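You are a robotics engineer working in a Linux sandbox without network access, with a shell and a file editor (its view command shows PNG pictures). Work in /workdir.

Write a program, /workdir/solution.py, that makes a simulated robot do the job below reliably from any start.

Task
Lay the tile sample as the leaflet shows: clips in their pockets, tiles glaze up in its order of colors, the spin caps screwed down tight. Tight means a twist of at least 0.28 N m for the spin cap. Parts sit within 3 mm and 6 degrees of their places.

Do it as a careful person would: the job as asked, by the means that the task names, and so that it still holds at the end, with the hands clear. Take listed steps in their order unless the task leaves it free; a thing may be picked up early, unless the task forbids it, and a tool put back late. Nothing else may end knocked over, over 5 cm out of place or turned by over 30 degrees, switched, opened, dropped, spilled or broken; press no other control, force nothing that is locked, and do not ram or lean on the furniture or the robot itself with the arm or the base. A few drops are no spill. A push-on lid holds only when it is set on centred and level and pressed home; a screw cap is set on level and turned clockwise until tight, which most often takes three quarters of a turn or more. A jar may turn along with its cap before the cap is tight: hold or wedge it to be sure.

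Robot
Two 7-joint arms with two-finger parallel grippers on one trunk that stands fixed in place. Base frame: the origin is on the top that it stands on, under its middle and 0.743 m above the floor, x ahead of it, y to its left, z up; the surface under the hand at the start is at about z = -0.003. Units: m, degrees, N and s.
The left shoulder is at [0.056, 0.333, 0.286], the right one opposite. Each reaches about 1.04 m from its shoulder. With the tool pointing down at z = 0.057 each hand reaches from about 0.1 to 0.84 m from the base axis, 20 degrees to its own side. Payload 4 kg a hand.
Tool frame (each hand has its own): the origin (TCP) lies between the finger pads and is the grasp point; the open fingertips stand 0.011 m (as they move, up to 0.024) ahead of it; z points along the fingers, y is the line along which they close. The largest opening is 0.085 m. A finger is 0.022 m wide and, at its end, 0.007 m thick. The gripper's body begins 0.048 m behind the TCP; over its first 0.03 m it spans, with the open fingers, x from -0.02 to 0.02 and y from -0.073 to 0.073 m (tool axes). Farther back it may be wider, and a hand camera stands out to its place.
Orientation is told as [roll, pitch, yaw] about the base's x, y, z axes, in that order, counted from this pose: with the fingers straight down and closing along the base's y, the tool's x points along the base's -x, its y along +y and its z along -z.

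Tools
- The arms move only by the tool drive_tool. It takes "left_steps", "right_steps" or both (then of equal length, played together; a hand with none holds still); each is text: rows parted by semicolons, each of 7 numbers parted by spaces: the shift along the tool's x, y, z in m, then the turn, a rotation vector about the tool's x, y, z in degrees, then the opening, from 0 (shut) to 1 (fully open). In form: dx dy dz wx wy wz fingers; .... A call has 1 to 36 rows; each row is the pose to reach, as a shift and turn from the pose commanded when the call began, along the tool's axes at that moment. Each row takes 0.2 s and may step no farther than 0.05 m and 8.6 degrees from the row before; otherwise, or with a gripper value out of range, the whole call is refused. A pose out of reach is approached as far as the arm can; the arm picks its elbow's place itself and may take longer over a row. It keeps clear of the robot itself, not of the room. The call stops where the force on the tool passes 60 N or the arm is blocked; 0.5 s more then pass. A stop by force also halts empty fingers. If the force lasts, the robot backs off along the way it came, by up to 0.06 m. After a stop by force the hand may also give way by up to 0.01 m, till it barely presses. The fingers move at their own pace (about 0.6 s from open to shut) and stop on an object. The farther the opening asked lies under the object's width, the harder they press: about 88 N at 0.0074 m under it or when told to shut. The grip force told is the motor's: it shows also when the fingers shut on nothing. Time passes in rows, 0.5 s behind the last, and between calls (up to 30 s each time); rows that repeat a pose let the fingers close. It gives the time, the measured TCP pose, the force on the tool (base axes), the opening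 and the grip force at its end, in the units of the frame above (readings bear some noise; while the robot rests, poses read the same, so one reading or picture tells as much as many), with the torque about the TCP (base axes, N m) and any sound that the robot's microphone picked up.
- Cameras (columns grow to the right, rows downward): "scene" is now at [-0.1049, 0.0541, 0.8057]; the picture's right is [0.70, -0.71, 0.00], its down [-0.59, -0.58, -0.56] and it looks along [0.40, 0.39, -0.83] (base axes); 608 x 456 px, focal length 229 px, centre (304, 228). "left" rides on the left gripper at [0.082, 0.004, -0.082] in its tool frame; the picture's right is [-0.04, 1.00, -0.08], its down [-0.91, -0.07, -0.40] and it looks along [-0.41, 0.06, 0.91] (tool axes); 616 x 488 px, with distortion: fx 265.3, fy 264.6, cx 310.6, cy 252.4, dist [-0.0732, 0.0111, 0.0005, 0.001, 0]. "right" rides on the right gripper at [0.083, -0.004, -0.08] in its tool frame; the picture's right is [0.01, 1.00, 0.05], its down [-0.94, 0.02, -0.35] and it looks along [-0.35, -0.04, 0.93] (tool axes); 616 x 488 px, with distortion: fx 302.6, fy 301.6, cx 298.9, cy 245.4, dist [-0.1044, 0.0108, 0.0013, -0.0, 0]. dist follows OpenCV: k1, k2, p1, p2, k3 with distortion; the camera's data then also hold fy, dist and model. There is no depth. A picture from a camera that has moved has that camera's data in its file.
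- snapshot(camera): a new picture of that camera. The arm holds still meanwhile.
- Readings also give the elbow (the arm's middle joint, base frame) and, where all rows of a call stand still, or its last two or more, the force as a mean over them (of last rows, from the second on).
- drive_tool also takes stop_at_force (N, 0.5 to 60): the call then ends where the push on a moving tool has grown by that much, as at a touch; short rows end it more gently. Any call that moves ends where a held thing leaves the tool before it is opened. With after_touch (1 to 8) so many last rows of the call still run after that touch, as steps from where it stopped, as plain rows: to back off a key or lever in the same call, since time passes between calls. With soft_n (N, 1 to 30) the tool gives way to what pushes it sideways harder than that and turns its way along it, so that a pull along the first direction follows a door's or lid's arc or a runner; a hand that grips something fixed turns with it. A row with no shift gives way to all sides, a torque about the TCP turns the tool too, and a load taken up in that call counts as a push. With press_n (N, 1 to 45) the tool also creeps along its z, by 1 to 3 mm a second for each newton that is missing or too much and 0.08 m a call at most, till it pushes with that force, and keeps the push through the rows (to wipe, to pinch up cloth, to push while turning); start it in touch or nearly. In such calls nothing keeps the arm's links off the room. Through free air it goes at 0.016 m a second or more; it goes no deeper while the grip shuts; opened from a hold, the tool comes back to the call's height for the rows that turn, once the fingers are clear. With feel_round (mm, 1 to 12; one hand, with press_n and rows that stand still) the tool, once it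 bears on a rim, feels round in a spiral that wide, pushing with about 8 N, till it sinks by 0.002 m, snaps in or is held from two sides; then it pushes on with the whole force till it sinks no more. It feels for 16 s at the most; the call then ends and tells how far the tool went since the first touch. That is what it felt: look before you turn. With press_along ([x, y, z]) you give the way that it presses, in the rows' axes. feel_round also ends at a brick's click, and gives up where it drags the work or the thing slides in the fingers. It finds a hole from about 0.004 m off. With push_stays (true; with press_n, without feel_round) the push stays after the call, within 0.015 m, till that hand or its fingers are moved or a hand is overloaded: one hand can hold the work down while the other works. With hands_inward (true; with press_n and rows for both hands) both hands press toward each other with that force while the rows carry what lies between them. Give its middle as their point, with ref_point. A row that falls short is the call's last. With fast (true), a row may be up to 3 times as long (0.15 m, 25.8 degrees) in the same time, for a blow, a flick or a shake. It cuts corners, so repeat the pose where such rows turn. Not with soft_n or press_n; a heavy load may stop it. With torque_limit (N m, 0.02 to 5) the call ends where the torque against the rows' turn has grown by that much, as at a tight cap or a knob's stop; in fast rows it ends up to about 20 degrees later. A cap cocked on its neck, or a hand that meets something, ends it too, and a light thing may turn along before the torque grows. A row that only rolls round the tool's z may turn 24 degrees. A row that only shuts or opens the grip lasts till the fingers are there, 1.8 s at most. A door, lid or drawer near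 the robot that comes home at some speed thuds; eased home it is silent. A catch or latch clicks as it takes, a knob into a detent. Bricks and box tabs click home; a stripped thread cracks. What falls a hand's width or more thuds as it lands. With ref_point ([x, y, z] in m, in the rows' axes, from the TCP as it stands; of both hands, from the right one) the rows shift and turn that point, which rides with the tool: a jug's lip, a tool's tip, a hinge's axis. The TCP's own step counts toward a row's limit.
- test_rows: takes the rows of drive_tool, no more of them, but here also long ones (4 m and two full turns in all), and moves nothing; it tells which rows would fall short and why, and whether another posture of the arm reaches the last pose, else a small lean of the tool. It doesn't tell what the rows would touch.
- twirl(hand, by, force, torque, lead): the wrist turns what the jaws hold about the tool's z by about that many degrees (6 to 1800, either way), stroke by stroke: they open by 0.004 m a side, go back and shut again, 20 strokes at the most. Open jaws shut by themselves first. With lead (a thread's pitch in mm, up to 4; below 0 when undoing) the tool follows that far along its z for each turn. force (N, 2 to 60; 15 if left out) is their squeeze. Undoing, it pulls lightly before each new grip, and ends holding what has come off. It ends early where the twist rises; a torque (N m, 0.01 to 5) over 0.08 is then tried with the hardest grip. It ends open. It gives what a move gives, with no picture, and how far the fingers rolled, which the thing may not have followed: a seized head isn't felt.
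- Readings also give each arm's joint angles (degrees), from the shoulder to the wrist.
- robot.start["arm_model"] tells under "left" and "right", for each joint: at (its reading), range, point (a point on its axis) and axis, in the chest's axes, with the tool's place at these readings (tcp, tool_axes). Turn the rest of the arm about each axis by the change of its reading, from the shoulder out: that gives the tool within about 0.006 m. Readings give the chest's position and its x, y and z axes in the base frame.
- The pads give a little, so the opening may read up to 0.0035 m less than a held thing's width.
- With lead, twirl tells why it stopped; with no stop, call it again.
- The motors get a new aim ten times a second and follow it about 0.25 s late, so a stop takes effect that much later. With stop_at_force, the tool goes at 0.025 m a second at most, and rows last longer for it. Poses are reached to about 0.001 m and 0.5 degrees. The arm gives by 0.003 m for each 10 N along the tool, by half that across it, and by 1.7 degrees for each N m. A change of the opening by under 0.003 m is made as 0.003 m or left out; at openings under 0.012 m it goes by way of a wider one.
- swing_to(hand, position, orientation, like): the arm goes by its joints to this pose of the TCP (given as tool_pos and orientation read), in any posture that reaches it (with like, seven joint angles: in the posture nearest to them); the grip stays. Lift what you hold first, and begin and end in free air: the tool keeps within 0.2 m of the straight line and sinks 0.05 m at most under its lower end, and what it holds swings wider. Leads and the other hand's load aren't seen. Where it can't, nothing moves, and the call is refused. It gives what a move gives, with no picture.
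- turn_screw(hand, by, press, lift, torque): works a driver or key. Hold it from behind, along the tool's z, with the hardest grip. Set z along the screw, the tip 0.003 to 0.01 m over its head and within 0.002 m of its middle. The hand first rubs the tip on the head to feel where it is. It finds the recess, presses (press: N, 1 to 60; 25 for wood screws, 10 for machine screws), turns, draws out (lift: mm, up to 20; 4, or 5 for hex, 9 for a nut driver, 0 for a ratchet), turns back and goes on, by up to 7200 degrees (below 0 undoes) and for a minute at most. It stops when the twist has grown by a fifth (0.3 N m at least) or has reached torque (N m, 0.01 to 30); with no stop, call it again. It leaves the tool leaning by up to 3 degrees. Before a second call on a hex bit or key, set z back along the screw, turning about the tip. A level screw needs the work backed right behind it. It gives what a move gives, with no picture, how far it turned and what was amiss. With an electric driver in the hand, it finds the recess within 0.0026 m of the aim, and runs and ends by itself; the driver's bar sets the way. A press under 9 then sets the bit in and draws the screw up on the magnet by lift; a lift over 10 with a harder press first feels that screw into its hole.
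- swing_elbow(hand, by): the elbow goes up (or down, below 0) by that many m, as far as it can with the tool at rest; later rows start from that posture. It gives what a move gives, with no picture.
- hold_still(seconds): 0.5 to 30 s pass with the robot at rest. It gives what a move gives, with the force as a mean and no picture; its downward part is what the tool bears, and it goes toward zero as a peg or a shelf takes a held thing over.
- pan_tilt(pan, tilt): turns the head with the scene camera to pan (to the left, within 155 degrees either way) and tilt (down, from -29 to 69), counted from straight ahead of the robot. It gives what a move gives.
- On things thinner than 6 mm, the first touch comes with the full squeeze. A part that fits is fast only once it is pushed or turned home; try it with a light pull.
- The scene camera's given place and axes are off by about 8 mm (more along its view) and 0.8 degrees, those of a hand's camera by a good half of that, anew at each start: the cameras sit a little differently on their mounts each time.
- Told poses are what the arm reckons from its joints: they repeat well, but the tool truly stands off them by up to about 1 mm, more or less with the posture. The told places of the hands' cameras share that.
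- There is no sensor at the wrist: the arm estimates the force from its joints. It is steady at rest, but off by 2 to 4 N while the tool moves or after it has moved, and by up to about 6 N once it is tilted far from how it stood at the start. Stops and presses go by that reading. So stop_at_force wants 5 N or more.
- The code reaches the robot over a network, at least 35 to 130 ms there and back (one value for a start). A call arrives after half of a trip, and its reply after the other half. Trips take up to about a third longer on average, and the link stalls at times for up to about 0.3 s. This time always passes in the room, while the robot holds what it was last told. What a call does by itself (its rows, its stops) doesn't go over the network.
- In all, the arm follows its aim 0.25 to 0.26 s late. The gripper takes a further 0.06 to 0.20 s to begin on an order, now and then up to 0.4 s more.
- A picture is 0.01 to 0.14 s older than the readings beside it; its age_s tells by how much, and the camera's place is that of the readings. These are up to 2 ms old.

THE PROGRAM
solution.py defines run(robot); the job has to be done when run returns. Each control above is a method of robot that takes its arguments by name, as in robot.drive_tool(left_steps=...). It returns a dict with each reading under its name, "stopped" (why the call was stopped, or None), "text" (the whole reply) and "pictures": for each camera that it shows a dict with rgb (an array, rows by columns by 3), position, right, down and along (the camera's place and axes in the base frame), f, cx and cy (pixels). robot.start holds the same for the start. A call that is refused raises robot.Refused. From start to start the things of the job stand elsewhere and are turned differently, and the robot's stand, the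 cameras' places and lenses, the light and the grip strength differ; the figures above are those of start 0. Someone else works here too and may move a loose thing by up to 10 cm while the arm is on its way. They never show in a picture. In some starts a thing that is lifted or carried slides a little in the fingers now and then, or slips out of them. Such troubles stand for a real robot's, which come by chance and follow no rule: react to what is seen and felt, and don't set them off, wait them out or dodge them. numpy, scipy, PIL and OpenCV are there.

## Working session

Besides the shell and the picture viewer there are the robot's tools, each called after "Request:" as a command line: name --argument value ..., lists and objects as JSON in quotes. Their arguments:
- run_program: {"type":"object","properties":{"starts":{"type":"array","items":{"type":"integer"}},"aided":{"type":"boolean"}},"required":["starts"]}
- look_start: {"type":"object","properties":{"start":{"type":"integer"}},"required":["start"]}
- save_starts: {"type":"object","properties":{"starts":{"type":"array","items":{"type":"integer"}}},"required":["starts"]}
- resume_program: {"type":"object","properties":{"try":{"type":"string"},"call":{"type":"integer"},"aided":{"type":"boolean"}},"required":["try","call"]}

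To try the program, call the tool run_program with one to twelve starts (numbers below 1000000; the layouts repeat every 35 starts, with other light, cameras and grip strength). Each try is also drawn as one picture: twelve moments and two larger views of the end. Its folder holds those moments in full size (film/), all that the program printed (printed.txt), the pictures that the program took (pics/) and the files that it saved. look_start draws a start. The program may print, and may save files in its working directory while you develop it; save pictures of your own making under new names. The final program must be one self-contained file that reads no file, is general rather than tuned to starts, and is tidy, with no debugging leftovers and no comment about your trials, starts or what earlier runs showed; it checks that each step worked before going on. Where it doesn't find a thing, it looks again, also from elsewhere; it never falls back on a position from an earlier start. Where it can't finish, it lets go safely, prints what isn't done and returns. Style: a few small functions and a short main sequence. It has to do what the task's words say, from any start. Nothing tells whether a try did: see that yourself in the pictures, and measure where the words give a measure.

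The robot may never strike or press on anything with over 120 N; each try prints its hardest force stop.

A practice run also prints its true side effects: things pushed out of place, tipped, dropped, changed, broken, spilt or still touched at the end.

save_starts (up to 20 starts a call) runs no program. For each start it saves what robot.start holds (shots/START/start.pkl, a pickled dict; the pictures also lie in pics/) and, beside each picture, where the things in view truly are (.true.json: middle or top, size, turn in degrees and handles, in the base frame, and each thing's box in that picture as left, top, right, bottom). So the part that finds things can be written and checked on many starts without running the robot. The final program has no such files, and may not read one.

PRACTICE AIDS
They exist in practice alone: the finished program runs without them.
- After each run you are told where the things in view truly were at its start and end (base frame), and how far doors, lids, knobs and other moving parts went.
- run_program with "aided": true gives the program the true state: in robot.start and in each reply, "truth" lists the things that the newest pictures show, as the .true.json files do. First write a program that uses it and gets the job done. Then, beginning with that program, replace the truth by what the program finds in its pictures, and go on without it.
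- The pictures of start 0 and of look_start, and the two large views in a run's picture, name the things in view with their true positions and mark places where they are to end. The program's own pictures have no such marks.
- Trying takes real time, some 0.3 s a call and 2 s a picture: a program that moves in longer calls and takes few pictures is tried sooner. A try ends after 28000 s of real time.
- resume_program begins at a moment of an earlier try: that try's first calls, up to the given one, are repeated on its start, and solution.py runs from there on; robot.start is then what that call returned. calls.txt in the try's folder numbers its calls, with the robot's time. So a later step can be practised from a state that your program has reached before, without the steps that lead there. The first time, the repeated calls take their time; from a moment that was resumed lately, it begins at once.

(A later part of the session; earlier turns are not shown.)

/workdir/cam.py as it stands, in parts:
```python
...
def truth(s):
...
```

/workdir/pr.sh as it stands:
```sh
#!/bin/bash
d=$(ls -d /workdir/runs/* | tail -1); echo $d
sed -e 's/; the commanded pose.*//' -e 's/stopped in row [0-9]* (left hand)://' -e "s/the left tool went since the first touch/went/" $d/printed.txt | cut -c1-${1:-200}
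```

```bash
cd /workdir; ./pr.sh 105 | head -32
```

```text
/workdir/runs/011_start1
grasp [ 0.2 -0.  -0.2 -0.1 -0.2 -0.1] cmd [-0. -0.  0.] F [0.5, 0.3, 0.2] T [-0.09, 0.07, -0.34] 0.0032 5
 held [-0.6  0.   0.2  0.   0.   0. ] 0.9354838709677419 kin [-0.2  0.   0.2  0.1  0.2  0.1] [62.3, 20.5,
 board [ 0.3 -1.   0.3  0.1 -0.1 -0. ] 1.0
   ! ['went: [0.0004, 0.0011, -0.0025]', ' it sank and bears again, or is held from two sides
feel [0.  1.4] 10.6s [ 0.9  0.4 -0.9  0.2  0.5 -0.4] cmd [ 0.9  0.4 -0.9] F [0.8, 0.7, 1.0] T [-0.02, 0.4
   ! ['went: [0.0004, 0.0025, -0.0025]', ' it sank and bears again, or is held from two sides
feel [-1.1  1.3] 10.2s [ 0.9  0.4 -0.9 -0.2  0.6  0.2] cmd [ 0.9  0.4 -0.9] F [-0.2, -0.7, 0.5] T [0.05, 
   ! ['went: [-0.0022, 0.0009, -0.0027]']
feel [-0.6 -0.2] 17.3s [-0.3  0.3 -1.4  0.1 -0.1  0.1] cmd [-0.3  0.3 -1.4] F [3.0, -0.9, 8.7] T [0.15, -
   ! ['went: [-0.0014, 0.0006, 0.0]']
feel [ 1.  -0.3] 17.3s [ 1.2  0.4 -1.1 -0.2 -0.1  0.6] cmd [ 1.2  0.4 -1.1] F [4.1, -3.2, 6.2] T [-0.15, 
   ! ['went: [-0.0031, 0.0011, -0.0025]', ' it sank and bears again, or is held from two sides
feel [ 0.1 -1.4] 10.9s [ 0.2  0.3 -1.2 -0.5 -0.3  0.3] cmd [ 0.2  0.3 -1.2] F [1.1, 0.5, 1.4] T [0.04, 0.
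   ! ['went: [-0.0008, 0.0009, -0.0001]']
feel [0. 0.] 17.4s [ 1.2  0.2 -1.5  0.1 -0.2 -1.1] cmd [ 1.2  0.2 -1.5] F [3.0, -1.7, 6.9] T [-0.15, 0.15
 after [ 1.4  0.3 -0.3 -0.   1.9 -1.3] 0.974025974025974
grasp [ 0.9  0.2 -3.7  0.3 -0.7  0.7] cmd [-0.  0.  0.] F [-0.9, 0.7, -0.3] T [-0.13, -0.09, -0.24] 0.003
 held [ 1.1 -0.2  0.2 -0.   0.1  0. ] 0.6206896551724138 kin [-0.9 -0.2  3.7 -0.3  0.7 -0.7] [59.1, 37.5,
 board [ 0.6 -1.1  0.6  0.2  0.1  0.1] 0.9342105263157895
   ! ['went: [0.0025, 0.0004, -0.0002]']
feel [-0.5  0.9] 17.4s [-0.9 -2.4 -2.3 -0.2 -0.1  0.4] cmd [-0.9 -2.4 -2.3] F [-0.3, 0.6, 7.7] T [-0.04, 
   ! ['went: [0.0023, -0.0005, 0.0]']
feel [-0.6 -0.1] 17.5s [-2.5 -3.1 -2.  -0.2  0.  -1.2] cmd [-2.5 -3.1 -2. ] F [0.3, 1.9, 6.6] T [-0.3, 0.
   ! ['went: [0.0026, -0.0004, -0.0001]']
feel [-1.1 -0.3] 17.6s [-3.6 -3.7 -2.3 -0.3  0.4 -1. ] cmd [-3.6 -3.7 -2.3] F [0.5, 1.5, 8.2] T [-0.22, 0
   ! ['went: [0.0024, -0.0008, -0.0001]']
feel [-0.9 -0.7] 17.5s [-3.4 -4.5 -2.4 -0.3  0.2 -1.1] cmd [-3.4 -4.5 -2.4] F [0.5, 1.0, 8.8] T [-0.2, 0.
   ! ['went: [0.0001, -0.0024, -0.0001]']
feel [ 0.8 -0.7] 17.6s [-4.1 -2.5 -2.5  0.   0.2 -0.7] cmd [-4.1 -2.5 -2.5] F [0.1, 1.5, 8.0] T [-0.34, 0
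   ! ['went: [-0.0015, 0.0027, -0.0024]', ' it sank and bears again, or is held from two sides
feel [-0.  0.] 13.7s [ 2.1  0.5 -4.7 -0.7 -0.3  0.1] cmd [ 2.1  0.5 -4.7] F [0.8, 0.5, 1.7] T [-0.09, 0.3
```

```bash
cd /workdir && ls && cat src/a_geo.py src/c_view.py
```

```text
M1.pkl
boards.pkl
cam.py
core.py
dbg.py
dump.py
e1.py
fit0.py
lib0.py
lib1.py
m1.py
mont.py
pics
pr.sh
runs
shots
solution.py
src
start0
t1.py
t2.py
t3.py
t4.py
t5.py
t6.py
tab.py
v
"""Lay the tile sample: clips into their pockets, tiles in the leaflet's order, spin caps tight.

The left hand does the work. Its camera is calibrated on the board, every part is measured by
fitting its outline to the pictures, and every step is checked by touch and by sight.
Lengths are in metres, angles in degrees; poses are 4 x 4 matrices in the base frame.
"""
import itertools

import cv2
import numpy as np
from numpy.linalg import inv, norm
from scipy import ndimage
from scipy.optimize import least_squares, linear_sum_assignment
from scipy.spatial import cKDTree
from scipy.spatial.transform import Rotation

UP = np.array([0.0, 0.0, 1.0])


class Trouble(Exception):
    """A step did not work."""


# ---------------------------------------------------------------- poses and shapes

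def pose(position=(0, 0, 0), turn=(0, 0, 0)):
    """The pose made of a position and a rotation vector."""
    matrix = np.eye(4)
    matrix[:3, :3] = cv2.Rodrigues(np.radians(np.array(turn, float)))[0]
    matrix[:3, 3] = position
    return matrix


def turned(yaw):
    return pose(turn=(0, 0, yaw))


def raised(place, height):
    return pose((0, 0, height)) @ place


def apply(place, points):
    return np.asarray(points) @ place[:3, :3].T + place[:3, 3]


def turn_of(place):
    return Rotation.from_matrix(place[:3, :3]).as_rotvec(degrees=True)


def heading(vector):
    return np.degrees(np.arctan2(vector[1], vector[0]))


def tilt_of(place):
    return np.degrees(np.arccos(np.clip(place[2, 2], -1, 1)))


def wrap(angle, period=360):
    return (angle + period / 2) % period - period / 2


def unit(vectors):
    return vectors / np.maximum(norm(vectors, axis=-1, keepdims=True), 1e-12)


class Shape:
    """Convex solids, each as planes and corners, and points along the edges. A row of `edges`
    holds a point, the edge's direction and the normals of the two faces that meet there."""

    def __init__(self, solids=(), edges=()):
        self.solids = list(solids)
        self.edges = np.reshape(edges, (-1, 4, 3)).astype(float)

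    def __add__(self, other):
        return Shape(self.solids + other.solids, np.vstack([self.edges, other.edges]))

    def at(self, place):
        edges = self.edges @ place[:3, :3].T
        edges[:, 0] += place[:3, 3]
        back = inv(place)
        return Shape([(planes @ back, apply(place, corners)) for planes, corners in self.solids], edges)

    def corners(self):
        return np.vstack([corners for _, corners in self.solids])

    def distance(self, points):
        """About how far each point lies outside the shape."""
        gaps = [(points @ planes[:, :3].T + planes[:, 3]).max(-1) for planes, _ in self.solids]
        return np.min(gaps, axis=0) if gaps else np.ones(points.shape[:-1])

    def hides(self, eye, points, margin):
        """Which points the shape, grown by the margin, hides from the eye."""
        hidden = np.zeros(len(points), bool)
        for planes, _ in self.solids:
            rate = (eye - points) @ planes[:, :3].T + 1e-12
            cut = (margin - points @ planes[:, :3].T - planes[:, 3]) / rate
            hidden |= np.where(rate < 0, cut, 0).max(1) < np.where(rate > 0, cut, 1).min(1)
        return hidden


def edge(start, end, face, other_face, spacing):
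    count = max(1, int(norm(end - start) / spacing))
    return [[start + (end - start) * (k + 0.5) / count, unit(end - start), face, other_face]
            for k in range(count)]


def prism(outline, low, high, spacing=0.003):
    """An upright prism over a counter-clockwise convex outline."""
    foot = np.column_stack([outline, np.full(len(outline), low)])
    rise = (high - low) * UP
    sides = unit(np.cross(np.roll(foot, -1, 0) - foot, UP))
    edges = []
    for a, b, side, last in zip(foot, np.roll(foot, -1, 0), sides, np.roll(sides, 1, 0)):
        edges += edge(a + rise, b + rise, UP, side, spacing) + edge(a, b, -UP, side, spacing)
        edges += edge(a, a + rise, last, side, spacing) if high - low > 2 * spacing else []
    planes = np.vstack([np.column_stack([sides, -(sides * foot).sum(1)]), [0, 0, 1, -high], [0, 0, -1, low]])
    return Shape([(planes, np.vstack([foot, foot + rise]))], edges)


def box(half_x, half_y, low, high, middle=(0, 0), spacing=0.003):
    return prism(np.array([(1, 1), (-1, 1), (-1, -1), (1, -1)]) * (half_x, half_y) + middle, low, high, spacing)


def cylinder(radius, low, high, sides=24, spacing=0.003):
    angles = np.arange(sides) * 2 * np.pi / sides
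    return prism(radius * np.column_stack([np.cos(angles), np.sin(angles)]), low, high, spacing)


def rim(shape, facing=1):
    """The top edges of a prism alone: as they are (1), as those of a hole (-1), or as lines that always show (0)."""
    edges = shape.edges[shape.edges[:, 2, 2] > 0.5].copy()
    edges[:, 3] = edges[:, 3] * facing if facing else -UP
    return Shape([], edges)


# ---------------------------------------------------------------- pictures and outline fitting

class View:
    """A picture with its camera. `cover` is the shape of the fingers in front of it."""

    def __init__(self, picture, mount=np.eye(4), cover=Shape()):
        self.rgb = cv2.GaussianBlur(np.asarray(picture["rgb"], np.float32), (0, 0), 0.7)
        axes = np.column_stack([picture[key] for key in ("right", "down", "along")])
        self.told = pose(picture["position"], Rotation.from_matrix(axes).as_rotvec(degrees=True))
        self.camera = self.told @ mount
        self.cover = cover
        self.focal = np.array([picture["f"], picture.get("fy", picture["f"])])
        self.centre = np.array([picture["cx"], picture["cy"]]) - 0.5
        self.lens = np.array(picture.get("dist", np.zeros(5)), float)

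    @property
    def eye(self):
        return self.camera[:3, 3]

    def project(self, points):
        local = (points - self.eye) @ self.camera[:3, :3]
        x, y = np.moveaxis(local[..., :2] / np.maximum(local[..., 2:], 1e-3), -1, 0).clip(-2.5, 2.5)
        k1, k2, p1, p2, k3 = self.lens
        r = np.minimum(x * x + y * y, 3.5)
        gain = 1 + r * (k1 + r * (k2 + r * k3)) + 2 * (p1 * y + p2 * x)
        return np.stack([x * gain + p2 * r, y * gain + p1 * r], -1) * self.focal + self.centre

    def on_level(self, pixel, height):
        """The point at that height which shows at the pixel."""
        plain = (np.array(pixel, float) - self.centre) / self.focal
        ray = self.camera[:3, :3] @ [*cv2.undistortPoints(plain[None, None], np.eye(3), self.lens).ravel(), 1]
        return self.eye + ray * (height - self.eye[2]) / min(ray[2], -0.05)

    def holds(self, pixels, border=4):
        return ((pixels >= border) & (pixels < np.array(self.rgb.shape[1::-1]) - 1 - border)).all(-1)

    def sample(self, pixels, image=None):
        """The picture's values at a two-dimensional array of pixels."""
        image = self.rgb if image is None else image
        return cv2.remap(image, pixels.astype(np.float32), None, cv2.INTER_LINEAR, borderMode=cv2.BORDER_REPLICATE)

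    def silhouette(self, shape, grow=0):
        mask = np.zeros(self.rgb.shape[:2], np.uint8)
        for _, corners in shape.solids:
            cv2.fillConvexPoly(mask, cv2.convexHull(np.int32(self.project(corners) * 16)), 1, shift=4)
        return cv2.dilate(mask, np.ones((2 * grow + 1, 2 * grow + 1))) > 0


def outline(view, shape, place, others):
    """The edge points that show against their background: in the shape's frame, as pixels, and their normals."""
    solid = shape.at(place)
    points, along, face, other_face = np.moveaxis(solid.edges, 1, 0)
    sight = unit(view.eye - points)
    keep = np.flatnonzero(((sight * face).sum(1) * (sight * other_face).sum(1) < 0) & view.holds(view.project(points)))
    keep = keep[~solid.hides(view.eye, points[keep], -1e-4) & ~view.cover.hides(view.eye, points[keep], 0.0015)
                & ~others.hides(view.eye, points[keep], 0.001)]
    pixels = view.project(points[keep])
    normals = unit(view.project(points[keep] + 1e-4 * along[keep]) - pixels)[:, ::-1] * (1, -1)
    outward = view.project(points[keep] + 1e-4 * (face + other_face)[keep]) - pixels
    return shape.edges[keep, 0], pixels, normals * np.where((outward * normals).sum(1) < 0, -1, 1)[:, None]


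def match_edges(view, shape, place, others, reach):
    """For each outline point the sharpest step in colour within reach: point, pixel, normal and weight."""
    points, pixels, normals = outline(view, shape, place, others)
    if len(points) == 0:
        return points, pixels, normals, np.zeros(0)
    offsets = np.arange(-reach - 1, reach + 1.1, 0.25)
    profile = view.sample(pixels[:, None] + offsets[:, None] * normals[:, None])
    slope = 4 * ndimage.gaussian_filter1d(profile, 2, axis=1, order=1, mode="nearest")
    sharp = norm(slope - 0.6 * slope.mean(-1, keepdims=True), axis=-1)
    peak = (sharp[:, 1:-1] > sharp[:, :-2]) & (sharp[:, 1:-1] >= sharp[:, 2:])
    best = (peak * sharp[:, 1:-1] * np.exp(-(offsets[1:-1] / reach) ** 2)).argmax(1) + 1
    before, here, after = (sharp[np.arange(len(best)), best + k] for k in (-1, 0, 1))
    found = offsets[best] + np.clip(0.125 * (after - before) / np.maximum(2 * here - before - after, 1e-6), -0.2, 0.2)
    return points, pixels + found[:, None] * normals, normals, np.clip(here / 5 - 0.4, 0, 1)


def misfit(view, matches, place):
    points, pixels, normals, weights = matches
    return ((view.project(apply(place, points)) - pixels) * normals).sum(1) * weights


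def fit(views, shape, place, freedom, others=Shape(), reaches=(8, 5, 3, 2)):
    """Refine a pose until the shape's outline lies on the pictures' edges. `freedom` tells how far it is
    expected to be off along and about its own axes. Gives the pose and the share of the outline that fits."""
    def moved(step):
        return place @ pose(*np.split(step * freedom, 2))

    def errors(step):
        return np.concatenate([misfit(view, match, moved(step)) for view, match in zip(views, matches)])

    step = np.zeros(6)
    for reach in reaches:
        matches = [match_edges(view, shape, moved(step), others, reach) for view in views]
        step = robust_solve(errors, step, reach / 4)
    weights = np.concatenate([match[3] for match in matches])
    return moved(step), ((abs(errors(step)) < 1.3 * weights) & (weights > 0.3)).sum() / max(len(weights), 12)


def robust_solve(errors, step, tolerance):
    """Least squares that ignores errors far over the tolerance and holds each unknown loosely near zero."""
    for _ in range(2):
        error = errors(step)
        slope = np.column_stack([(errors(step + 1e-3 * axis) - error) * 1e3 for axis in np.eye(len(step))])
        change = np.zeros(len(step))
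        for _ in range(4):
            weighted = slope.T / (1 + ((error + slope @ change) / tolerance) ** 2)
            change = -np.linalg.solve(weighted @ slope + np.eye(len(step)), weighted @ error + step)
        step = step + change
    return step
```

```bash
cd /workdir && cat lib1.py m1.py e1.py; cat cam.py dbg.py pr.sh
```

```text
import pickle
np.set_printoptions(suppress=True,precision=1,linewidth=200)
DOWN=pose(turn=(0,180,0)); SC=1.0207
BOARD=pose([.3416,.0400,.0065],[0,0,.38]); TABLE=-.0086
def board_shape(s,a=.1064,b=.076,w=.0158,h=.0036,p=.0537,q=.04,px=.0164,py=.0144,d=.002):
    sh=rim(box((a+w)*s,(b+w)*s,0,h*s,spacing=.008))+rim(box(a*s,b*s,0,h*s,spacing=.008),-1)
    for c in((p,q),(0,-q),(-p,q)):
        c=np.array(c)*s
        sh+=rim(box(px*s,py*s,-1,0,c,.005),-1)+rim(box(px*s,py*s,-1,-d*s,c,.005))
    return sh
BS=board_shape(SC)
CLIP=box(.014*SC,.016*SC,0,.0014)+box(.006*SC,.00125*SC,.0014,.0455*SC)
CAP=cylinder(.02*SC,0,.0024)+cylinder(.0128*SC,.006,.026*SC)+rim(cylinder(.007*SC,0,.026*SC),0)
TILE=box(.075*SC,.025*SC,.001,.0093)
POCK=[BOARD@pose(np.array(c)*SC,(0,0,90)) for c in((.0537,.04,-.002),(0,-.04,-.002),(-.0537,.04,-.002))]
SLOT=[BOARD@pose((k*.0537*SC,0,0),(0,0,90)) for k in(1.5,.5,-.5,-1.5)]
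def tip(w): return np.interp(w,[0,.025,.05,.07,.085],[.024,.0238,.0208,.0162,.011])
def fingers(w):
    s=Shape()
    for k in(-1,1):
        s+=box(.011,.004,tip(w)-.038,tip(w),(0,k*(w/2+.0036)),1)+box(.02,.016,-.06,tip(w)-.025,(0,k*(w/2+.017)),1)
    return s+box(.025,.07,-.08,-.04,spacing=1)
class Hand:
    def __init__(s,robot):
        s.r=robot; s.last=robot.start; s.aim=s.pose; s.w=s.g('width'); s.log=[]
        if s.g('finger_force')>10: s.w=max(0,s.w-.01)
    def g(s,k): return s.last['left_'+k]
    @property
    def pose(s):
        T=pose(s.g('tool_pos')); T[:3,:3]=Rotation.from_euler('xyz',s.g('orientation'),degrees=True).as_matrix(); return T@DOWN
    def call(s,n,**k):
        s.last=getattr(s.r,n)(**k)
        x=[l for l in s.last['text'].split('\n') if not l.startswith(('right_','left_','chest','head','clock','left joints'))]
        if x: print('   !',str(x)[:330])
        return s.last
    def drive(s,path,**k):
        B=inv(s.aim)
        t=';'.join(' '.join('%.5f'%v for v in[*(B@T)[:3,3],*turn_of(B@T),min(1,s.w/.085)]) for T in path)
        r=s.call('drive_tool',left_steps=t,**k)
        s.aim=s.pose if r['stopped'] or 'press_n' in k or 'out of reach' in r['text'] else path[-1]
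        return r
    def go(s,T,step=.04,**k):
        D=inv(s.aim)@T; n=int(max(1,np.ceil(norm(D[:3,3])/step),np.ceil(norm(turn_of(D))/8)))
        return s.drive([s.aim@pose(D[:3,3]*i/n,turn_of(D)*i/n) for i in range(1,n+1)],**k)
    def grip(s,w): s.w=w; s.drive([s.aim])
    def look(s,tag=''):
        s.call('hold_still',seconds=.5)
        p=s.r.snapshot(camera='left')['pictures']['left']; s.log.append(dict(p,tag=tag,T=s.pose,w=s.g('width')))
        pickle.dump(s.log,open('views.pkl','wb'))
        return View(p,MOUNT,fingers(s.g('width')).at(s.pose))
    def show(s,tag,ref=np.eye(4),held=np.eye(4)):
        print(tag,d6(inv(ref)@s.pose@held),'cmd',d6(inv(ref)@s.aim@held)[:3],'F',s.g('force'),'T',s.g('ft_torque'),s.g('width'),s.g('finger_force'))
def d6(T): return np.r_[T[:3,3]*1000,turn_of(T)]
def pick(h,shape,T,tipz,w,wopen):
    G=pose((0,0,tipz+tip(w)))@DOWN
    h.w=wopen
    h.go(raised(h.aim,.13-h.aim[2,3])); h.go(raised(T@G,.1)); h.go(raised(T@G,.05)); v=h.look('above')
    T,q=fit([v],shape,T,np.array([.002,.002,.0002,.01,.01,3 if shape is not CAP else .01]))
    h.go(T@G,.01); h.grip(max(0,w-.01)); h.show('grasp',T,inv(G)); P=h.pose
    h.go(raised(h.aim,.08),.01); v=h.look('held')
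    A,q=fit([v],shape,h.pose@inv(G),np.array([.002,.0003,.0005,.2,1,.3]))
    held=inv(h.pose)@A; print(' held',d6(G@held),q,'kin',d6(G@inv(P)@T),h.g('joint angles'))
    return held
MOUNT=np.array( [[0.999999, -0.000352, -0.001455, 0.000151], [0.000353, 1.0, 0.000628, 6.7e-05], [0.001454, -0.000629, 0.999999, 0.007873], [0.0, 0.0, 0.0, 1.0]] )
def run(robot):
    h=Hand(robot); rng=np.random.default_rng(1)
    h.call('swing_to',hand='right',position=[.2,-.62,.36],orientation=[0,0,30],like=[-65,5,0,100,0,75,-85])
    h.call('swing_to',hand='left',position=[0.36,0.25,0.25],orientation=[0,0,90],like=[15,15,0,110,0,55,75]); h.aim=h.pose
    for k,(x,y,a) in enumerate(((.171,.028,116),(.26,-.115,116),(.286,-.211,90))):
        held=pick(h,CLIP,pose([x,y,TABLE],[0,0,a]),.018,.0025,.02)
        P=POCK[k]; at=lambda x,y,z:P@pose(np.array([x,y,z])/1000)@inv(held)
        h.go(at(0,0,60)); h.go(at(0,0,6),.01); v=h.look('hover')
        B,q=fit([v],BS,BOARD,np.array([.001,.001,.001,.2,.2,.2]),CLIP.at(h.pose@held)); print(' board',d6(inv(BOARD)@B),q)
        P=B@inv(BOARD)@P
        for i in range(6):
            o=rng.uniform(-1.5,1.5,2)*(i<5)
            h.go(at(*o,8)); h.aim=h.pose; h.go(at(*o,4.5)); t=h.last['clock']
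            h.drive([h.aim]*3,press_n=8,feel_round=3); h.show(f'feel {o} {h.last["clock"]-t:.1f}s',P,held)
        h.look('seated'); h.aim=h.pose; h.grip(.015); h.go(at(0,0,40),.01); v=h.look('after')
        A,q=fit([v],CLIP,P,np.array([.002,.002,.001,3,3,3])); print(' after',d6(inv(P)@A),q)
    h.go(at(0,0,80))
import numpy as np, cv2, json, pickle
def load(png):
    c=json.load(open(png.replace('.png','.json')))
    c['rgb']=cv2.imread(png)[:,:,::-1].copy()
    return c
def proj(c,P):
    P=np.asarray(P,float)
    d=P-np.array(c['position'])
    z=d@np.array(c['along']); z=np.where(z>1e-3,z,np.nan)
    x=d@np.array(c['right'])/z; y=d@np.array(c['down'])/z
    if 'dist' in c:
        k1,k2,p1,p2,k3=c['dist']; r=x*x+y*y
        g=1+k1*r+k2*r*r+k3*r**3
        x,y=x*g+2*p1*x*y+p2*(r+2*x*x),y*g+p1*(r+2*y*y)+2*p2*x*y
    return np.stack([c['f']*x+c['cx'],c.get('fy',c['f'])*y+c['cy']],-1)
def warp(c,o,u,v,w,h):
    g=np.mgrid[:h,:w]
    P=np.array(o)+g[1][...,None]*np.array(u)+g[0][...,None]*np.array(v)
    m=np.nan_to_num(proj(c,P),nan=-1e4).astype(np.float32)
    return cv2.remap(c['rgb'],m[...,0],m[...,1],cv2.INTER_CUBIC)
def top(c,x0,x1,y0,y1,z,res):
    return warp(c,[x1,y1,z],[0,-res,0],[-res,0,0],int((y1-y0)/res),int((x1-x0)/res))
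def grid(ims,cols):
    h=max(i.shape[0] for i in ims); w=max(i.shape[1] for i in ims)
    rows=(len(ims)+cols-1)//cols
    M=np.zeros((rows*h,cols*w,3),np.uint8)
    for k,i in enumerate(ims):
        if i.ndim==2: i=np.dstack([i]*3)
        M[(k//cols)*h:(k//cols)*h+i.shape[0],(k%cols)*w:(k%cols)*w+i.shape[1]]=i
    return M
def save(f,im): cv2.imwrite(f,np.ascontiguousarray(im[:,:,::-1]))
def truth(s):
    T={}
    out=[]
    for cam in('scene','left','right'):
        for t in json.load(open(f'shots/{s}/pics/000_{cam}.true.json'))['things']:
            k=(t['name'],tuple(t['centre']))
            if k not in T: T[k]=1; out.append(t)
    return out
import numpy as np, cv2
from cam import grid, save, truth, load
import pickle
np.set_printoptions(suppress=True,precision=2,linewidth=170)
def overlay(S,view,items,zoom=4,size=110,at=None,others=None):
    px=[S.outline(view,sh,T,others or S.Shape())[1] for sh,T in items]
    c=(px[0].min(0)+px[0].max(0))/2 if at is None and len(px[0]) else np.array(at if at is not None else (308,244))
    size=np.array([size,size]) if np.isscalar(size) else np.array(size)
    o=c-size/2
    M=np.array([[zoom,0,-o[0]*zoom],[0,zoom,-o[1]*zoom]],float)
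    im=cv2.warpAffine(view.rgb,M,tuple((size*zoom).astype(int)),flags=cv2.INTER_CUBIC).clip(0,255).astype(np.uint8)
    for k,p in enumerate(px):
        for u in (p-o)*zoom: cv2.circle(im,(int(round(u[0])),int(round(u[1]))),1,[(0,255,255),(255,0,255),(0,255,0)][k%3],-1)
    return im
#!/bin/bash
d=$(ls -d /workdir/runs/* | tail -1); echo $d
sed -e 's/; the commanded pose.*//' -e 's/stopped in row [0-9]* (left hand)://' -e "s/the left tool went since the first touch/went/" $d/printed.txt | cut -c1-${1:-200}
```

```bash
cd /workdir && cat t4.py t6.py mont.py; ls runs runs/011_start1; tail -5 runs/011_start1/calls.txt
```

```text
from cam import *
import time
def template(yaw,s,res):
    n=int(0.17/res); g=np.mgrid[-n:n+1,-n:n+1]*-res
    c,sn=np.cos(yaw),np.sin(yaw); x=(c*g[0]+sn*g[1])/s; y=(-sn*g[0]+c*g[1])/s
    box=lambda cx,cy,a,b:np.clip(np.minimum(a-abs(x-cx),b-abs(y-cy))/res+.5,0,1)
    t=box(0,0,.1222,.0918)-box(0,0,.1064,.076)
    for cx,cy in((.0537,.04),(0,-.04),(-.0537,.04)): t+=box(cx,cy,.0164,.0144)
    m=box(0,0,.132,.102)
    return t.astype(np.float32),m.astype(np.float32)
def find(c):
    res=0.004
    im=top(c,0.0,0.7,-0.5,0.9,0.012,res).astype(np.float32)
    f=np.log(im[...,0]+10)*1.5-np.log(im[...,2]+10)
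    f=f-cv2.morphologyEx(f,cv2.MORPH_OPEN,np.ones((11,11))); f=np.minimum(f,0.4)
    best=[]
    for yaw in np.radians(np.arange(-16,17,2)):
        for s in np.arange(0.88,1.13,0.03):
            t,m=template(yaw,s,res)
            r=np.nan_to_num(cv2.matchTemplate(f,t,cv2.TM_CCOEFF_NORMED,mask=(m>0.5).astype(np.float32)),posinf=0,neginf=0)
            r[r>1]=0
            i,j=np.unravel_index(r.argmax(),r.shape); n=len(t)//2
            best.append((r[i,j],0.7-(i+n)*res,0.9-(j+n)*res,yaw,s))
    return max(best)
out={}
for s in range(35):
    b=find(load(f'shots/{s}/pics/000_scene.png')); out[s]=b
    sc=[t for t in truth(s) if 'sample' in t['name']][0]['size'][0]/0.15
    R=np.array([[np.cos(b[3]),-np.sin(b[3])],[np.sin(b[3]),np.cos(b[3])]])
    P=np.array([(.0537,.04),(0,-.04),(-.0537,.04),(.0806,0),(-.0269,0),(-.0806,0)])*sc@R.T+b[1:3]
    print(s,np.round([b[0],b[1],b[2],np.degrees(b[3]),b[4],sc],3).tolist(),'L',np.linalg.norm(P-[.06,.33],axis=1).round(3),'R',np.linalg.norm(P-[.06,-.33],axis=1).round(3))
pickle.dump(out,open('boards.pkl','wb'))
m=pickle.load(open('shots/0/start.pkl','rb'))['arm_model']['left']
p=np.array(m['point']+[m['tcp']]); print(np.linalg.norm(np.diff(p,axis=0),axis=1))
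from dbg import *
import core as S
from core import *
def board(s,a=.1064,b=.076,w=.0158,h=.0036,p=.0537,q=.04,px=.0164,py=.0144,d=.002):
    sh=rim(box((a+w)*s,(b+w)*s,0,h*s,spacing=.008))+rim(box(a*s,b*s,0,h*s,spacing=.008),-1)
    for c in((p,q),(0,-q),(-p,q)):
        c=np.array(c)*s
        sh+=rim(box(px*s,py*s,-1,0,c,.005),-1)+rim(box(px*s,py*s,-1,-d*s,c,.005))
    return sh
V=pickle.load(open('runs/005_start1/views.pkl','rb'))
M={}
for side,z0 in(('right',-0.011),('left',0.008)):
    W=[View(v) for v in V if v['side']==side][:13]
    sh=board(1.0207)
    fr=np.r_[[.01]*3,.1,.1,2,[.006]*3,[.6]*3]
    def un(x):
        x=x*fr
        for v in W: v.camera=v.told@pose(x[6:9]+[0,0,z0],x[9:12])
        return pose(x[:3]+[.3415,.04,.0065],x[3:6])
    def er(x):
        B=un(x); return np.concatenate([misfit(v,m,B) for v,m in zip(W,ms)])
    x=np.zeros(12)
    for r in(12,8,5,3,2,2):
        B=un(x); ms=[match_edges(v,sh,B,Shape(),r) for v in W]; x=robust_solve(er,x,r/4)
    print(side,un(x)[:3,3]*1000,x[3:6]*fr[3:6],(x*fr)[6:9]*1000,(x*fr)[9:],np.median(abs(er(x))))
    M[side]=inv(W[0].told)@W[0].camera
pickle.dump(M,open('M1.pkl','wb'))
V6=pickle.load(open('runs/006_start1/views.pkl','rb'))
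d='runs/004_start1/pics/'
def clip(D): return box(D[0],D[1],0,D[2])+box(D[3],D[4],D[2],.0469)
def cap(D): return cylinder(D[0],0,D[1])+cylinder(D[2],D[1],.0265)+rim(cylinder(D[3],0,.0265),0)+rim(cylinder(D[4],0,.0265),0)
def tile(D): return box(D[0],D[1],0.001,.0095)
def dims(views,f,D,T):
    D=np.array(D)
    Ts=[fit([v],f(D),T,np.array([.002,.002,.0002,.01,.01,3]))[0] for v in views]
    for it in range(3):
      for k in range(len(D)):
        c=[]
        ds=np.arange(-.0006,.00061,.0001)
        for dd in ds:
            E=D.copy();E[k]+=dd
            e=np.concatenate([misfit(v,match_edges(v,f(E),T,Shape(),3),T) for v,T in zip(views,Ts)])
            c.append(np.log1p((e/.5)**2).mean())
        D[k]+=ds[np.argmin(c)]
      Ts=[fit([v],f(D),T,np.array([.002,.002,.0002,.01,.01,3]))[0] for v in views]
    print(D*1000,[(T[:3,3]*1000).round(1) for T in Ts])
    return [overlay(S,v,[(f(D),T)],zoom=3 if f is not tile else 1.1,size=110 if f is not tile else 300) for v,T in zip(views,Ts)]
ims=dims([View(load(d+f+'_right.png'),M['right']) for f in('018','020','023','012')]+[View(V6[1],M['right'])],clip,[.0143,.0163,.0015,.0055,.0012],pose([.26,-.115,-.0085],[0,0,-64]))
ims+=dims([View(load(d+f+'_right.png'),M['right']) for f in('016','027','012','020')]+[View(V6[8],M['right'])],cap,[.0195,.003,.0133,.0065,.013],pose([.374,-.107,-.0085]))
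ims+=dims([View(V6[i],M['left']) for i in(11,13)],tile,[.0765,.0255],pose([.384,.255,-.0085],[0,0,86]))
ims+=dims([View(V6[i],M['left']) for i in(11,13)],tile,[.0765,.0255],pose([.309,.288,-.0085],[0,0,-103]))
save('v/a.png',grid(ims,5))
import cv2, numpy as np, sys
def mont(files,out,cols=3,scale=1):
    ims=[cv2.imread(f) for f in files]
    h=max(i.shape[0] for i in ims); w=max(i.shape[1] for i in ims)
    rows=(len(ims)+cols-1)//cols
    M=np.zeros((rows*h,cols*w,3),np.uint8)
    for k,i in enumerate(ims):
        M[(k//cols)*h:(k//cols)*h+i.shape[0],(k%cols)*w:(k%cols)*w+i.shape[1]]=i
    if scale!=1: M=cv2.resize(M,None,fx=scale,fy=scale,interpolation=cv2.INTER_AREA if scale<1 else cv2.INTER_CUBIC)
    cv2.imwrite(out,M)
if __name__=='__main__':
    mont(sys.argv[4:],sys.argv[1],int(sys.argv[2]),float(sys.argv[3]))
runs:
003_start1
004_start1
005_start1
006_start1
007_start1
008_start1
009_start1
010_start1
011_start1

runs/011_start1:
calls.txt
film
film.png
pics
printed.txt
solution.py
views.pkl
113 374.0 s drive_tool
114 375.6 s drive_tool
115 376.6 s hold_still
116 376.7 s snapshot
117 377.5 s drive_tool
```

View /workdir/start0/pics/000_scene.png

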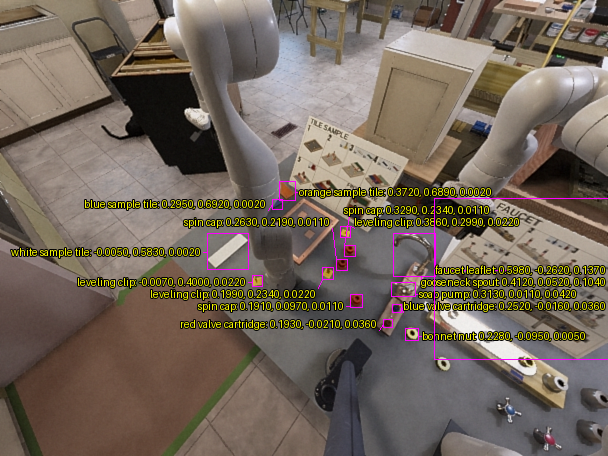

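```bash
cd /workdir && ls runs/011_start1/film runs/011_start1/pics | head -50; python -c "
from cam import *
for t in truth(1): print(t)
"
```

```text
runs/011_start1/film:
00_0s.png
01_18s.png
02_30s.png
03_75s.png
04_106s.png
05_134s.png
06_165s.png
07_203s.png
08_241s.png
09_296s.png
10_352s.png
11_377s.png

runs/011_start1/pics:
000_left.json
000_left.png
000_right.json
000_right.png
000_scene.json
000_scene.png
009_left.json
009_left.png
015_left.json
015_left.png
020_left.json
020_left.png
046_left.json
046_left.png
050_left.json
050_left.png
056_left.json
056_left.png
062_left.json
062_left.png
066_left.json
066_left.png
092_left.json
092_left.png
096_left.json
096_left.png
101_left.json
101_left.png
107_left.json
107_left.png
111_left.json
111_left.png
135_left.json
135_left.png
139_left.json
{'name': 'green sample tile', 'centre': [0.384, 0.255, -0.003], 'size': [0.153, 0.051, 0.01], 'yaw': 86.0, 'tilt': 0, 'foot_top_z': [-0.008, 0.002], 'box': [225, 163, 279, 188]}
{'name': 'white sample tile', 'centre': [0.452, 0.252, -0.003], 'size': [0.153, 0.051, 0.01], 'yaw': -93.0, 'tilt': 0, 'foot_top_z': [-0.008, 0.002], 'box': [232, 145, 285, 168]}
{'name': 'orange sample tile', 'centre': [0.309, 0.288, -0.003], 'size': [0.153, 0.051, 0.01], 'yaw': -103.0, 'tilt': 0, 'foot_top_z': [-0.008, 0.002], 'box': [208, 179, 263, 212]}
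{'name': 'blue sample tile', 'centre': [0.063, 0.171, -0.003], 'size': [0.153, 0.051, 0.01], 'yaw': 5.0, 'tilt': 0, 'foot_top_z': [-0.008, 0.002], 'box': [241, 255, 269, 316]}
{'name': 'leveling clip', 'centre': [0.171, 0.028, 0.015], 'size': [0.029, 0.033, 0.047], 'yaw': -64.0, 'tilt': 0, 'foot_top_z': [-0.008, 0.038], 'box': [310, 247, 324, 261]}
{'name': 'leveling clip', 'centre': [0.26, -0.115, 0.015], 'size': [0.029, 0.033, 0.047], 'yaw': -64.0, 'tilt': 0, 'foot_top_z': [-0.008, 0.038], 'box': [367, 224, 381, 239]}
{'name': 'leveling clip', 'centre': [0.286, -0.211, 0.015], 'size': [0.029, 0.033, 0.047], 'yaw': 90.0, 'tilt': 0, 'foot_top_z': [-0.008, 0.038], 'box': [403, 221, 416, 235]}
{'name': 'spin cap', 'centre': [0.374, -0.107, 0.005], 'size': [0.041, 0.039, 0.027], 'yaw': 172.0, 'tilt': 0, 'foot_top_z': [-0.008, 0.018], 'box': [367, 187, 381, 202]}
{'name': 'spin cap', 'centre': [0.446, -0.138, 0.005], 'size': [0.041, 0.039, 0.027], 'yaw': 150.0, 'tilt': 0, 'foot_top_z': [-0.008, 0.018], 'box': [379, 168, 393, 182]}
{'name': 'spin cap', 'centre': [0.146, -0.188, 0.005], 'size': [0.041, 0.039, 0.027], 'yaw': -119.0, 'tilt': 0, 'foot_top_z': [-0.008, 0.018], 'box': [390, 268, 406, 284]}
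{'name': 'gooseneck spout', 'centre': [0.455, -0.361, 0.099], 'size': [0.038, 0.141, 0.201], 'yaw': -180.0, 'tilt': 2, 'foot_top_z': [-0.004, 0.202], 'box': [454, 136, 516, 185]}
{'name': 'tile leaflet', 'centre': [0.61, 0.041, 0.132], 'size': [0.444, 0.204, 0.281], 'yaw': -90.0, 'tilt': 0, 'foot_top_z': [-0.008, 0.272], 'box': [258, 22, 435, 160]}
{'name': 'soap pump', 'centre': [0.352, -0.394, 0.037], 'size': [0.03, 0.075, 0.074], 'yaw': -160.0, 'tilt': 0, 'foot_top_z': [-0.001, 0.074], 'box': [475, 198, 504, 215]}
{'name': 'blue valve cartridge', 'centre': [0.29, -0.416, 0.031], 'size': [0.023, 0.023, 0.062], 'yaw': -90.0, 'tilt': 0, 'foot_top_z': [0.0, 0.062], 'box': [485, 227, 501, 239]}
{'name': 'red valve cartridge', 'centre': [0.23, -0.417, 0.031], 'size': [0.023, 0.023, 0.062], 'yaw': -90.0, 'tilt': 0, 'foot_top_z': [0.0, 0.062], 'box': [487, 249, 503, 261]}
```

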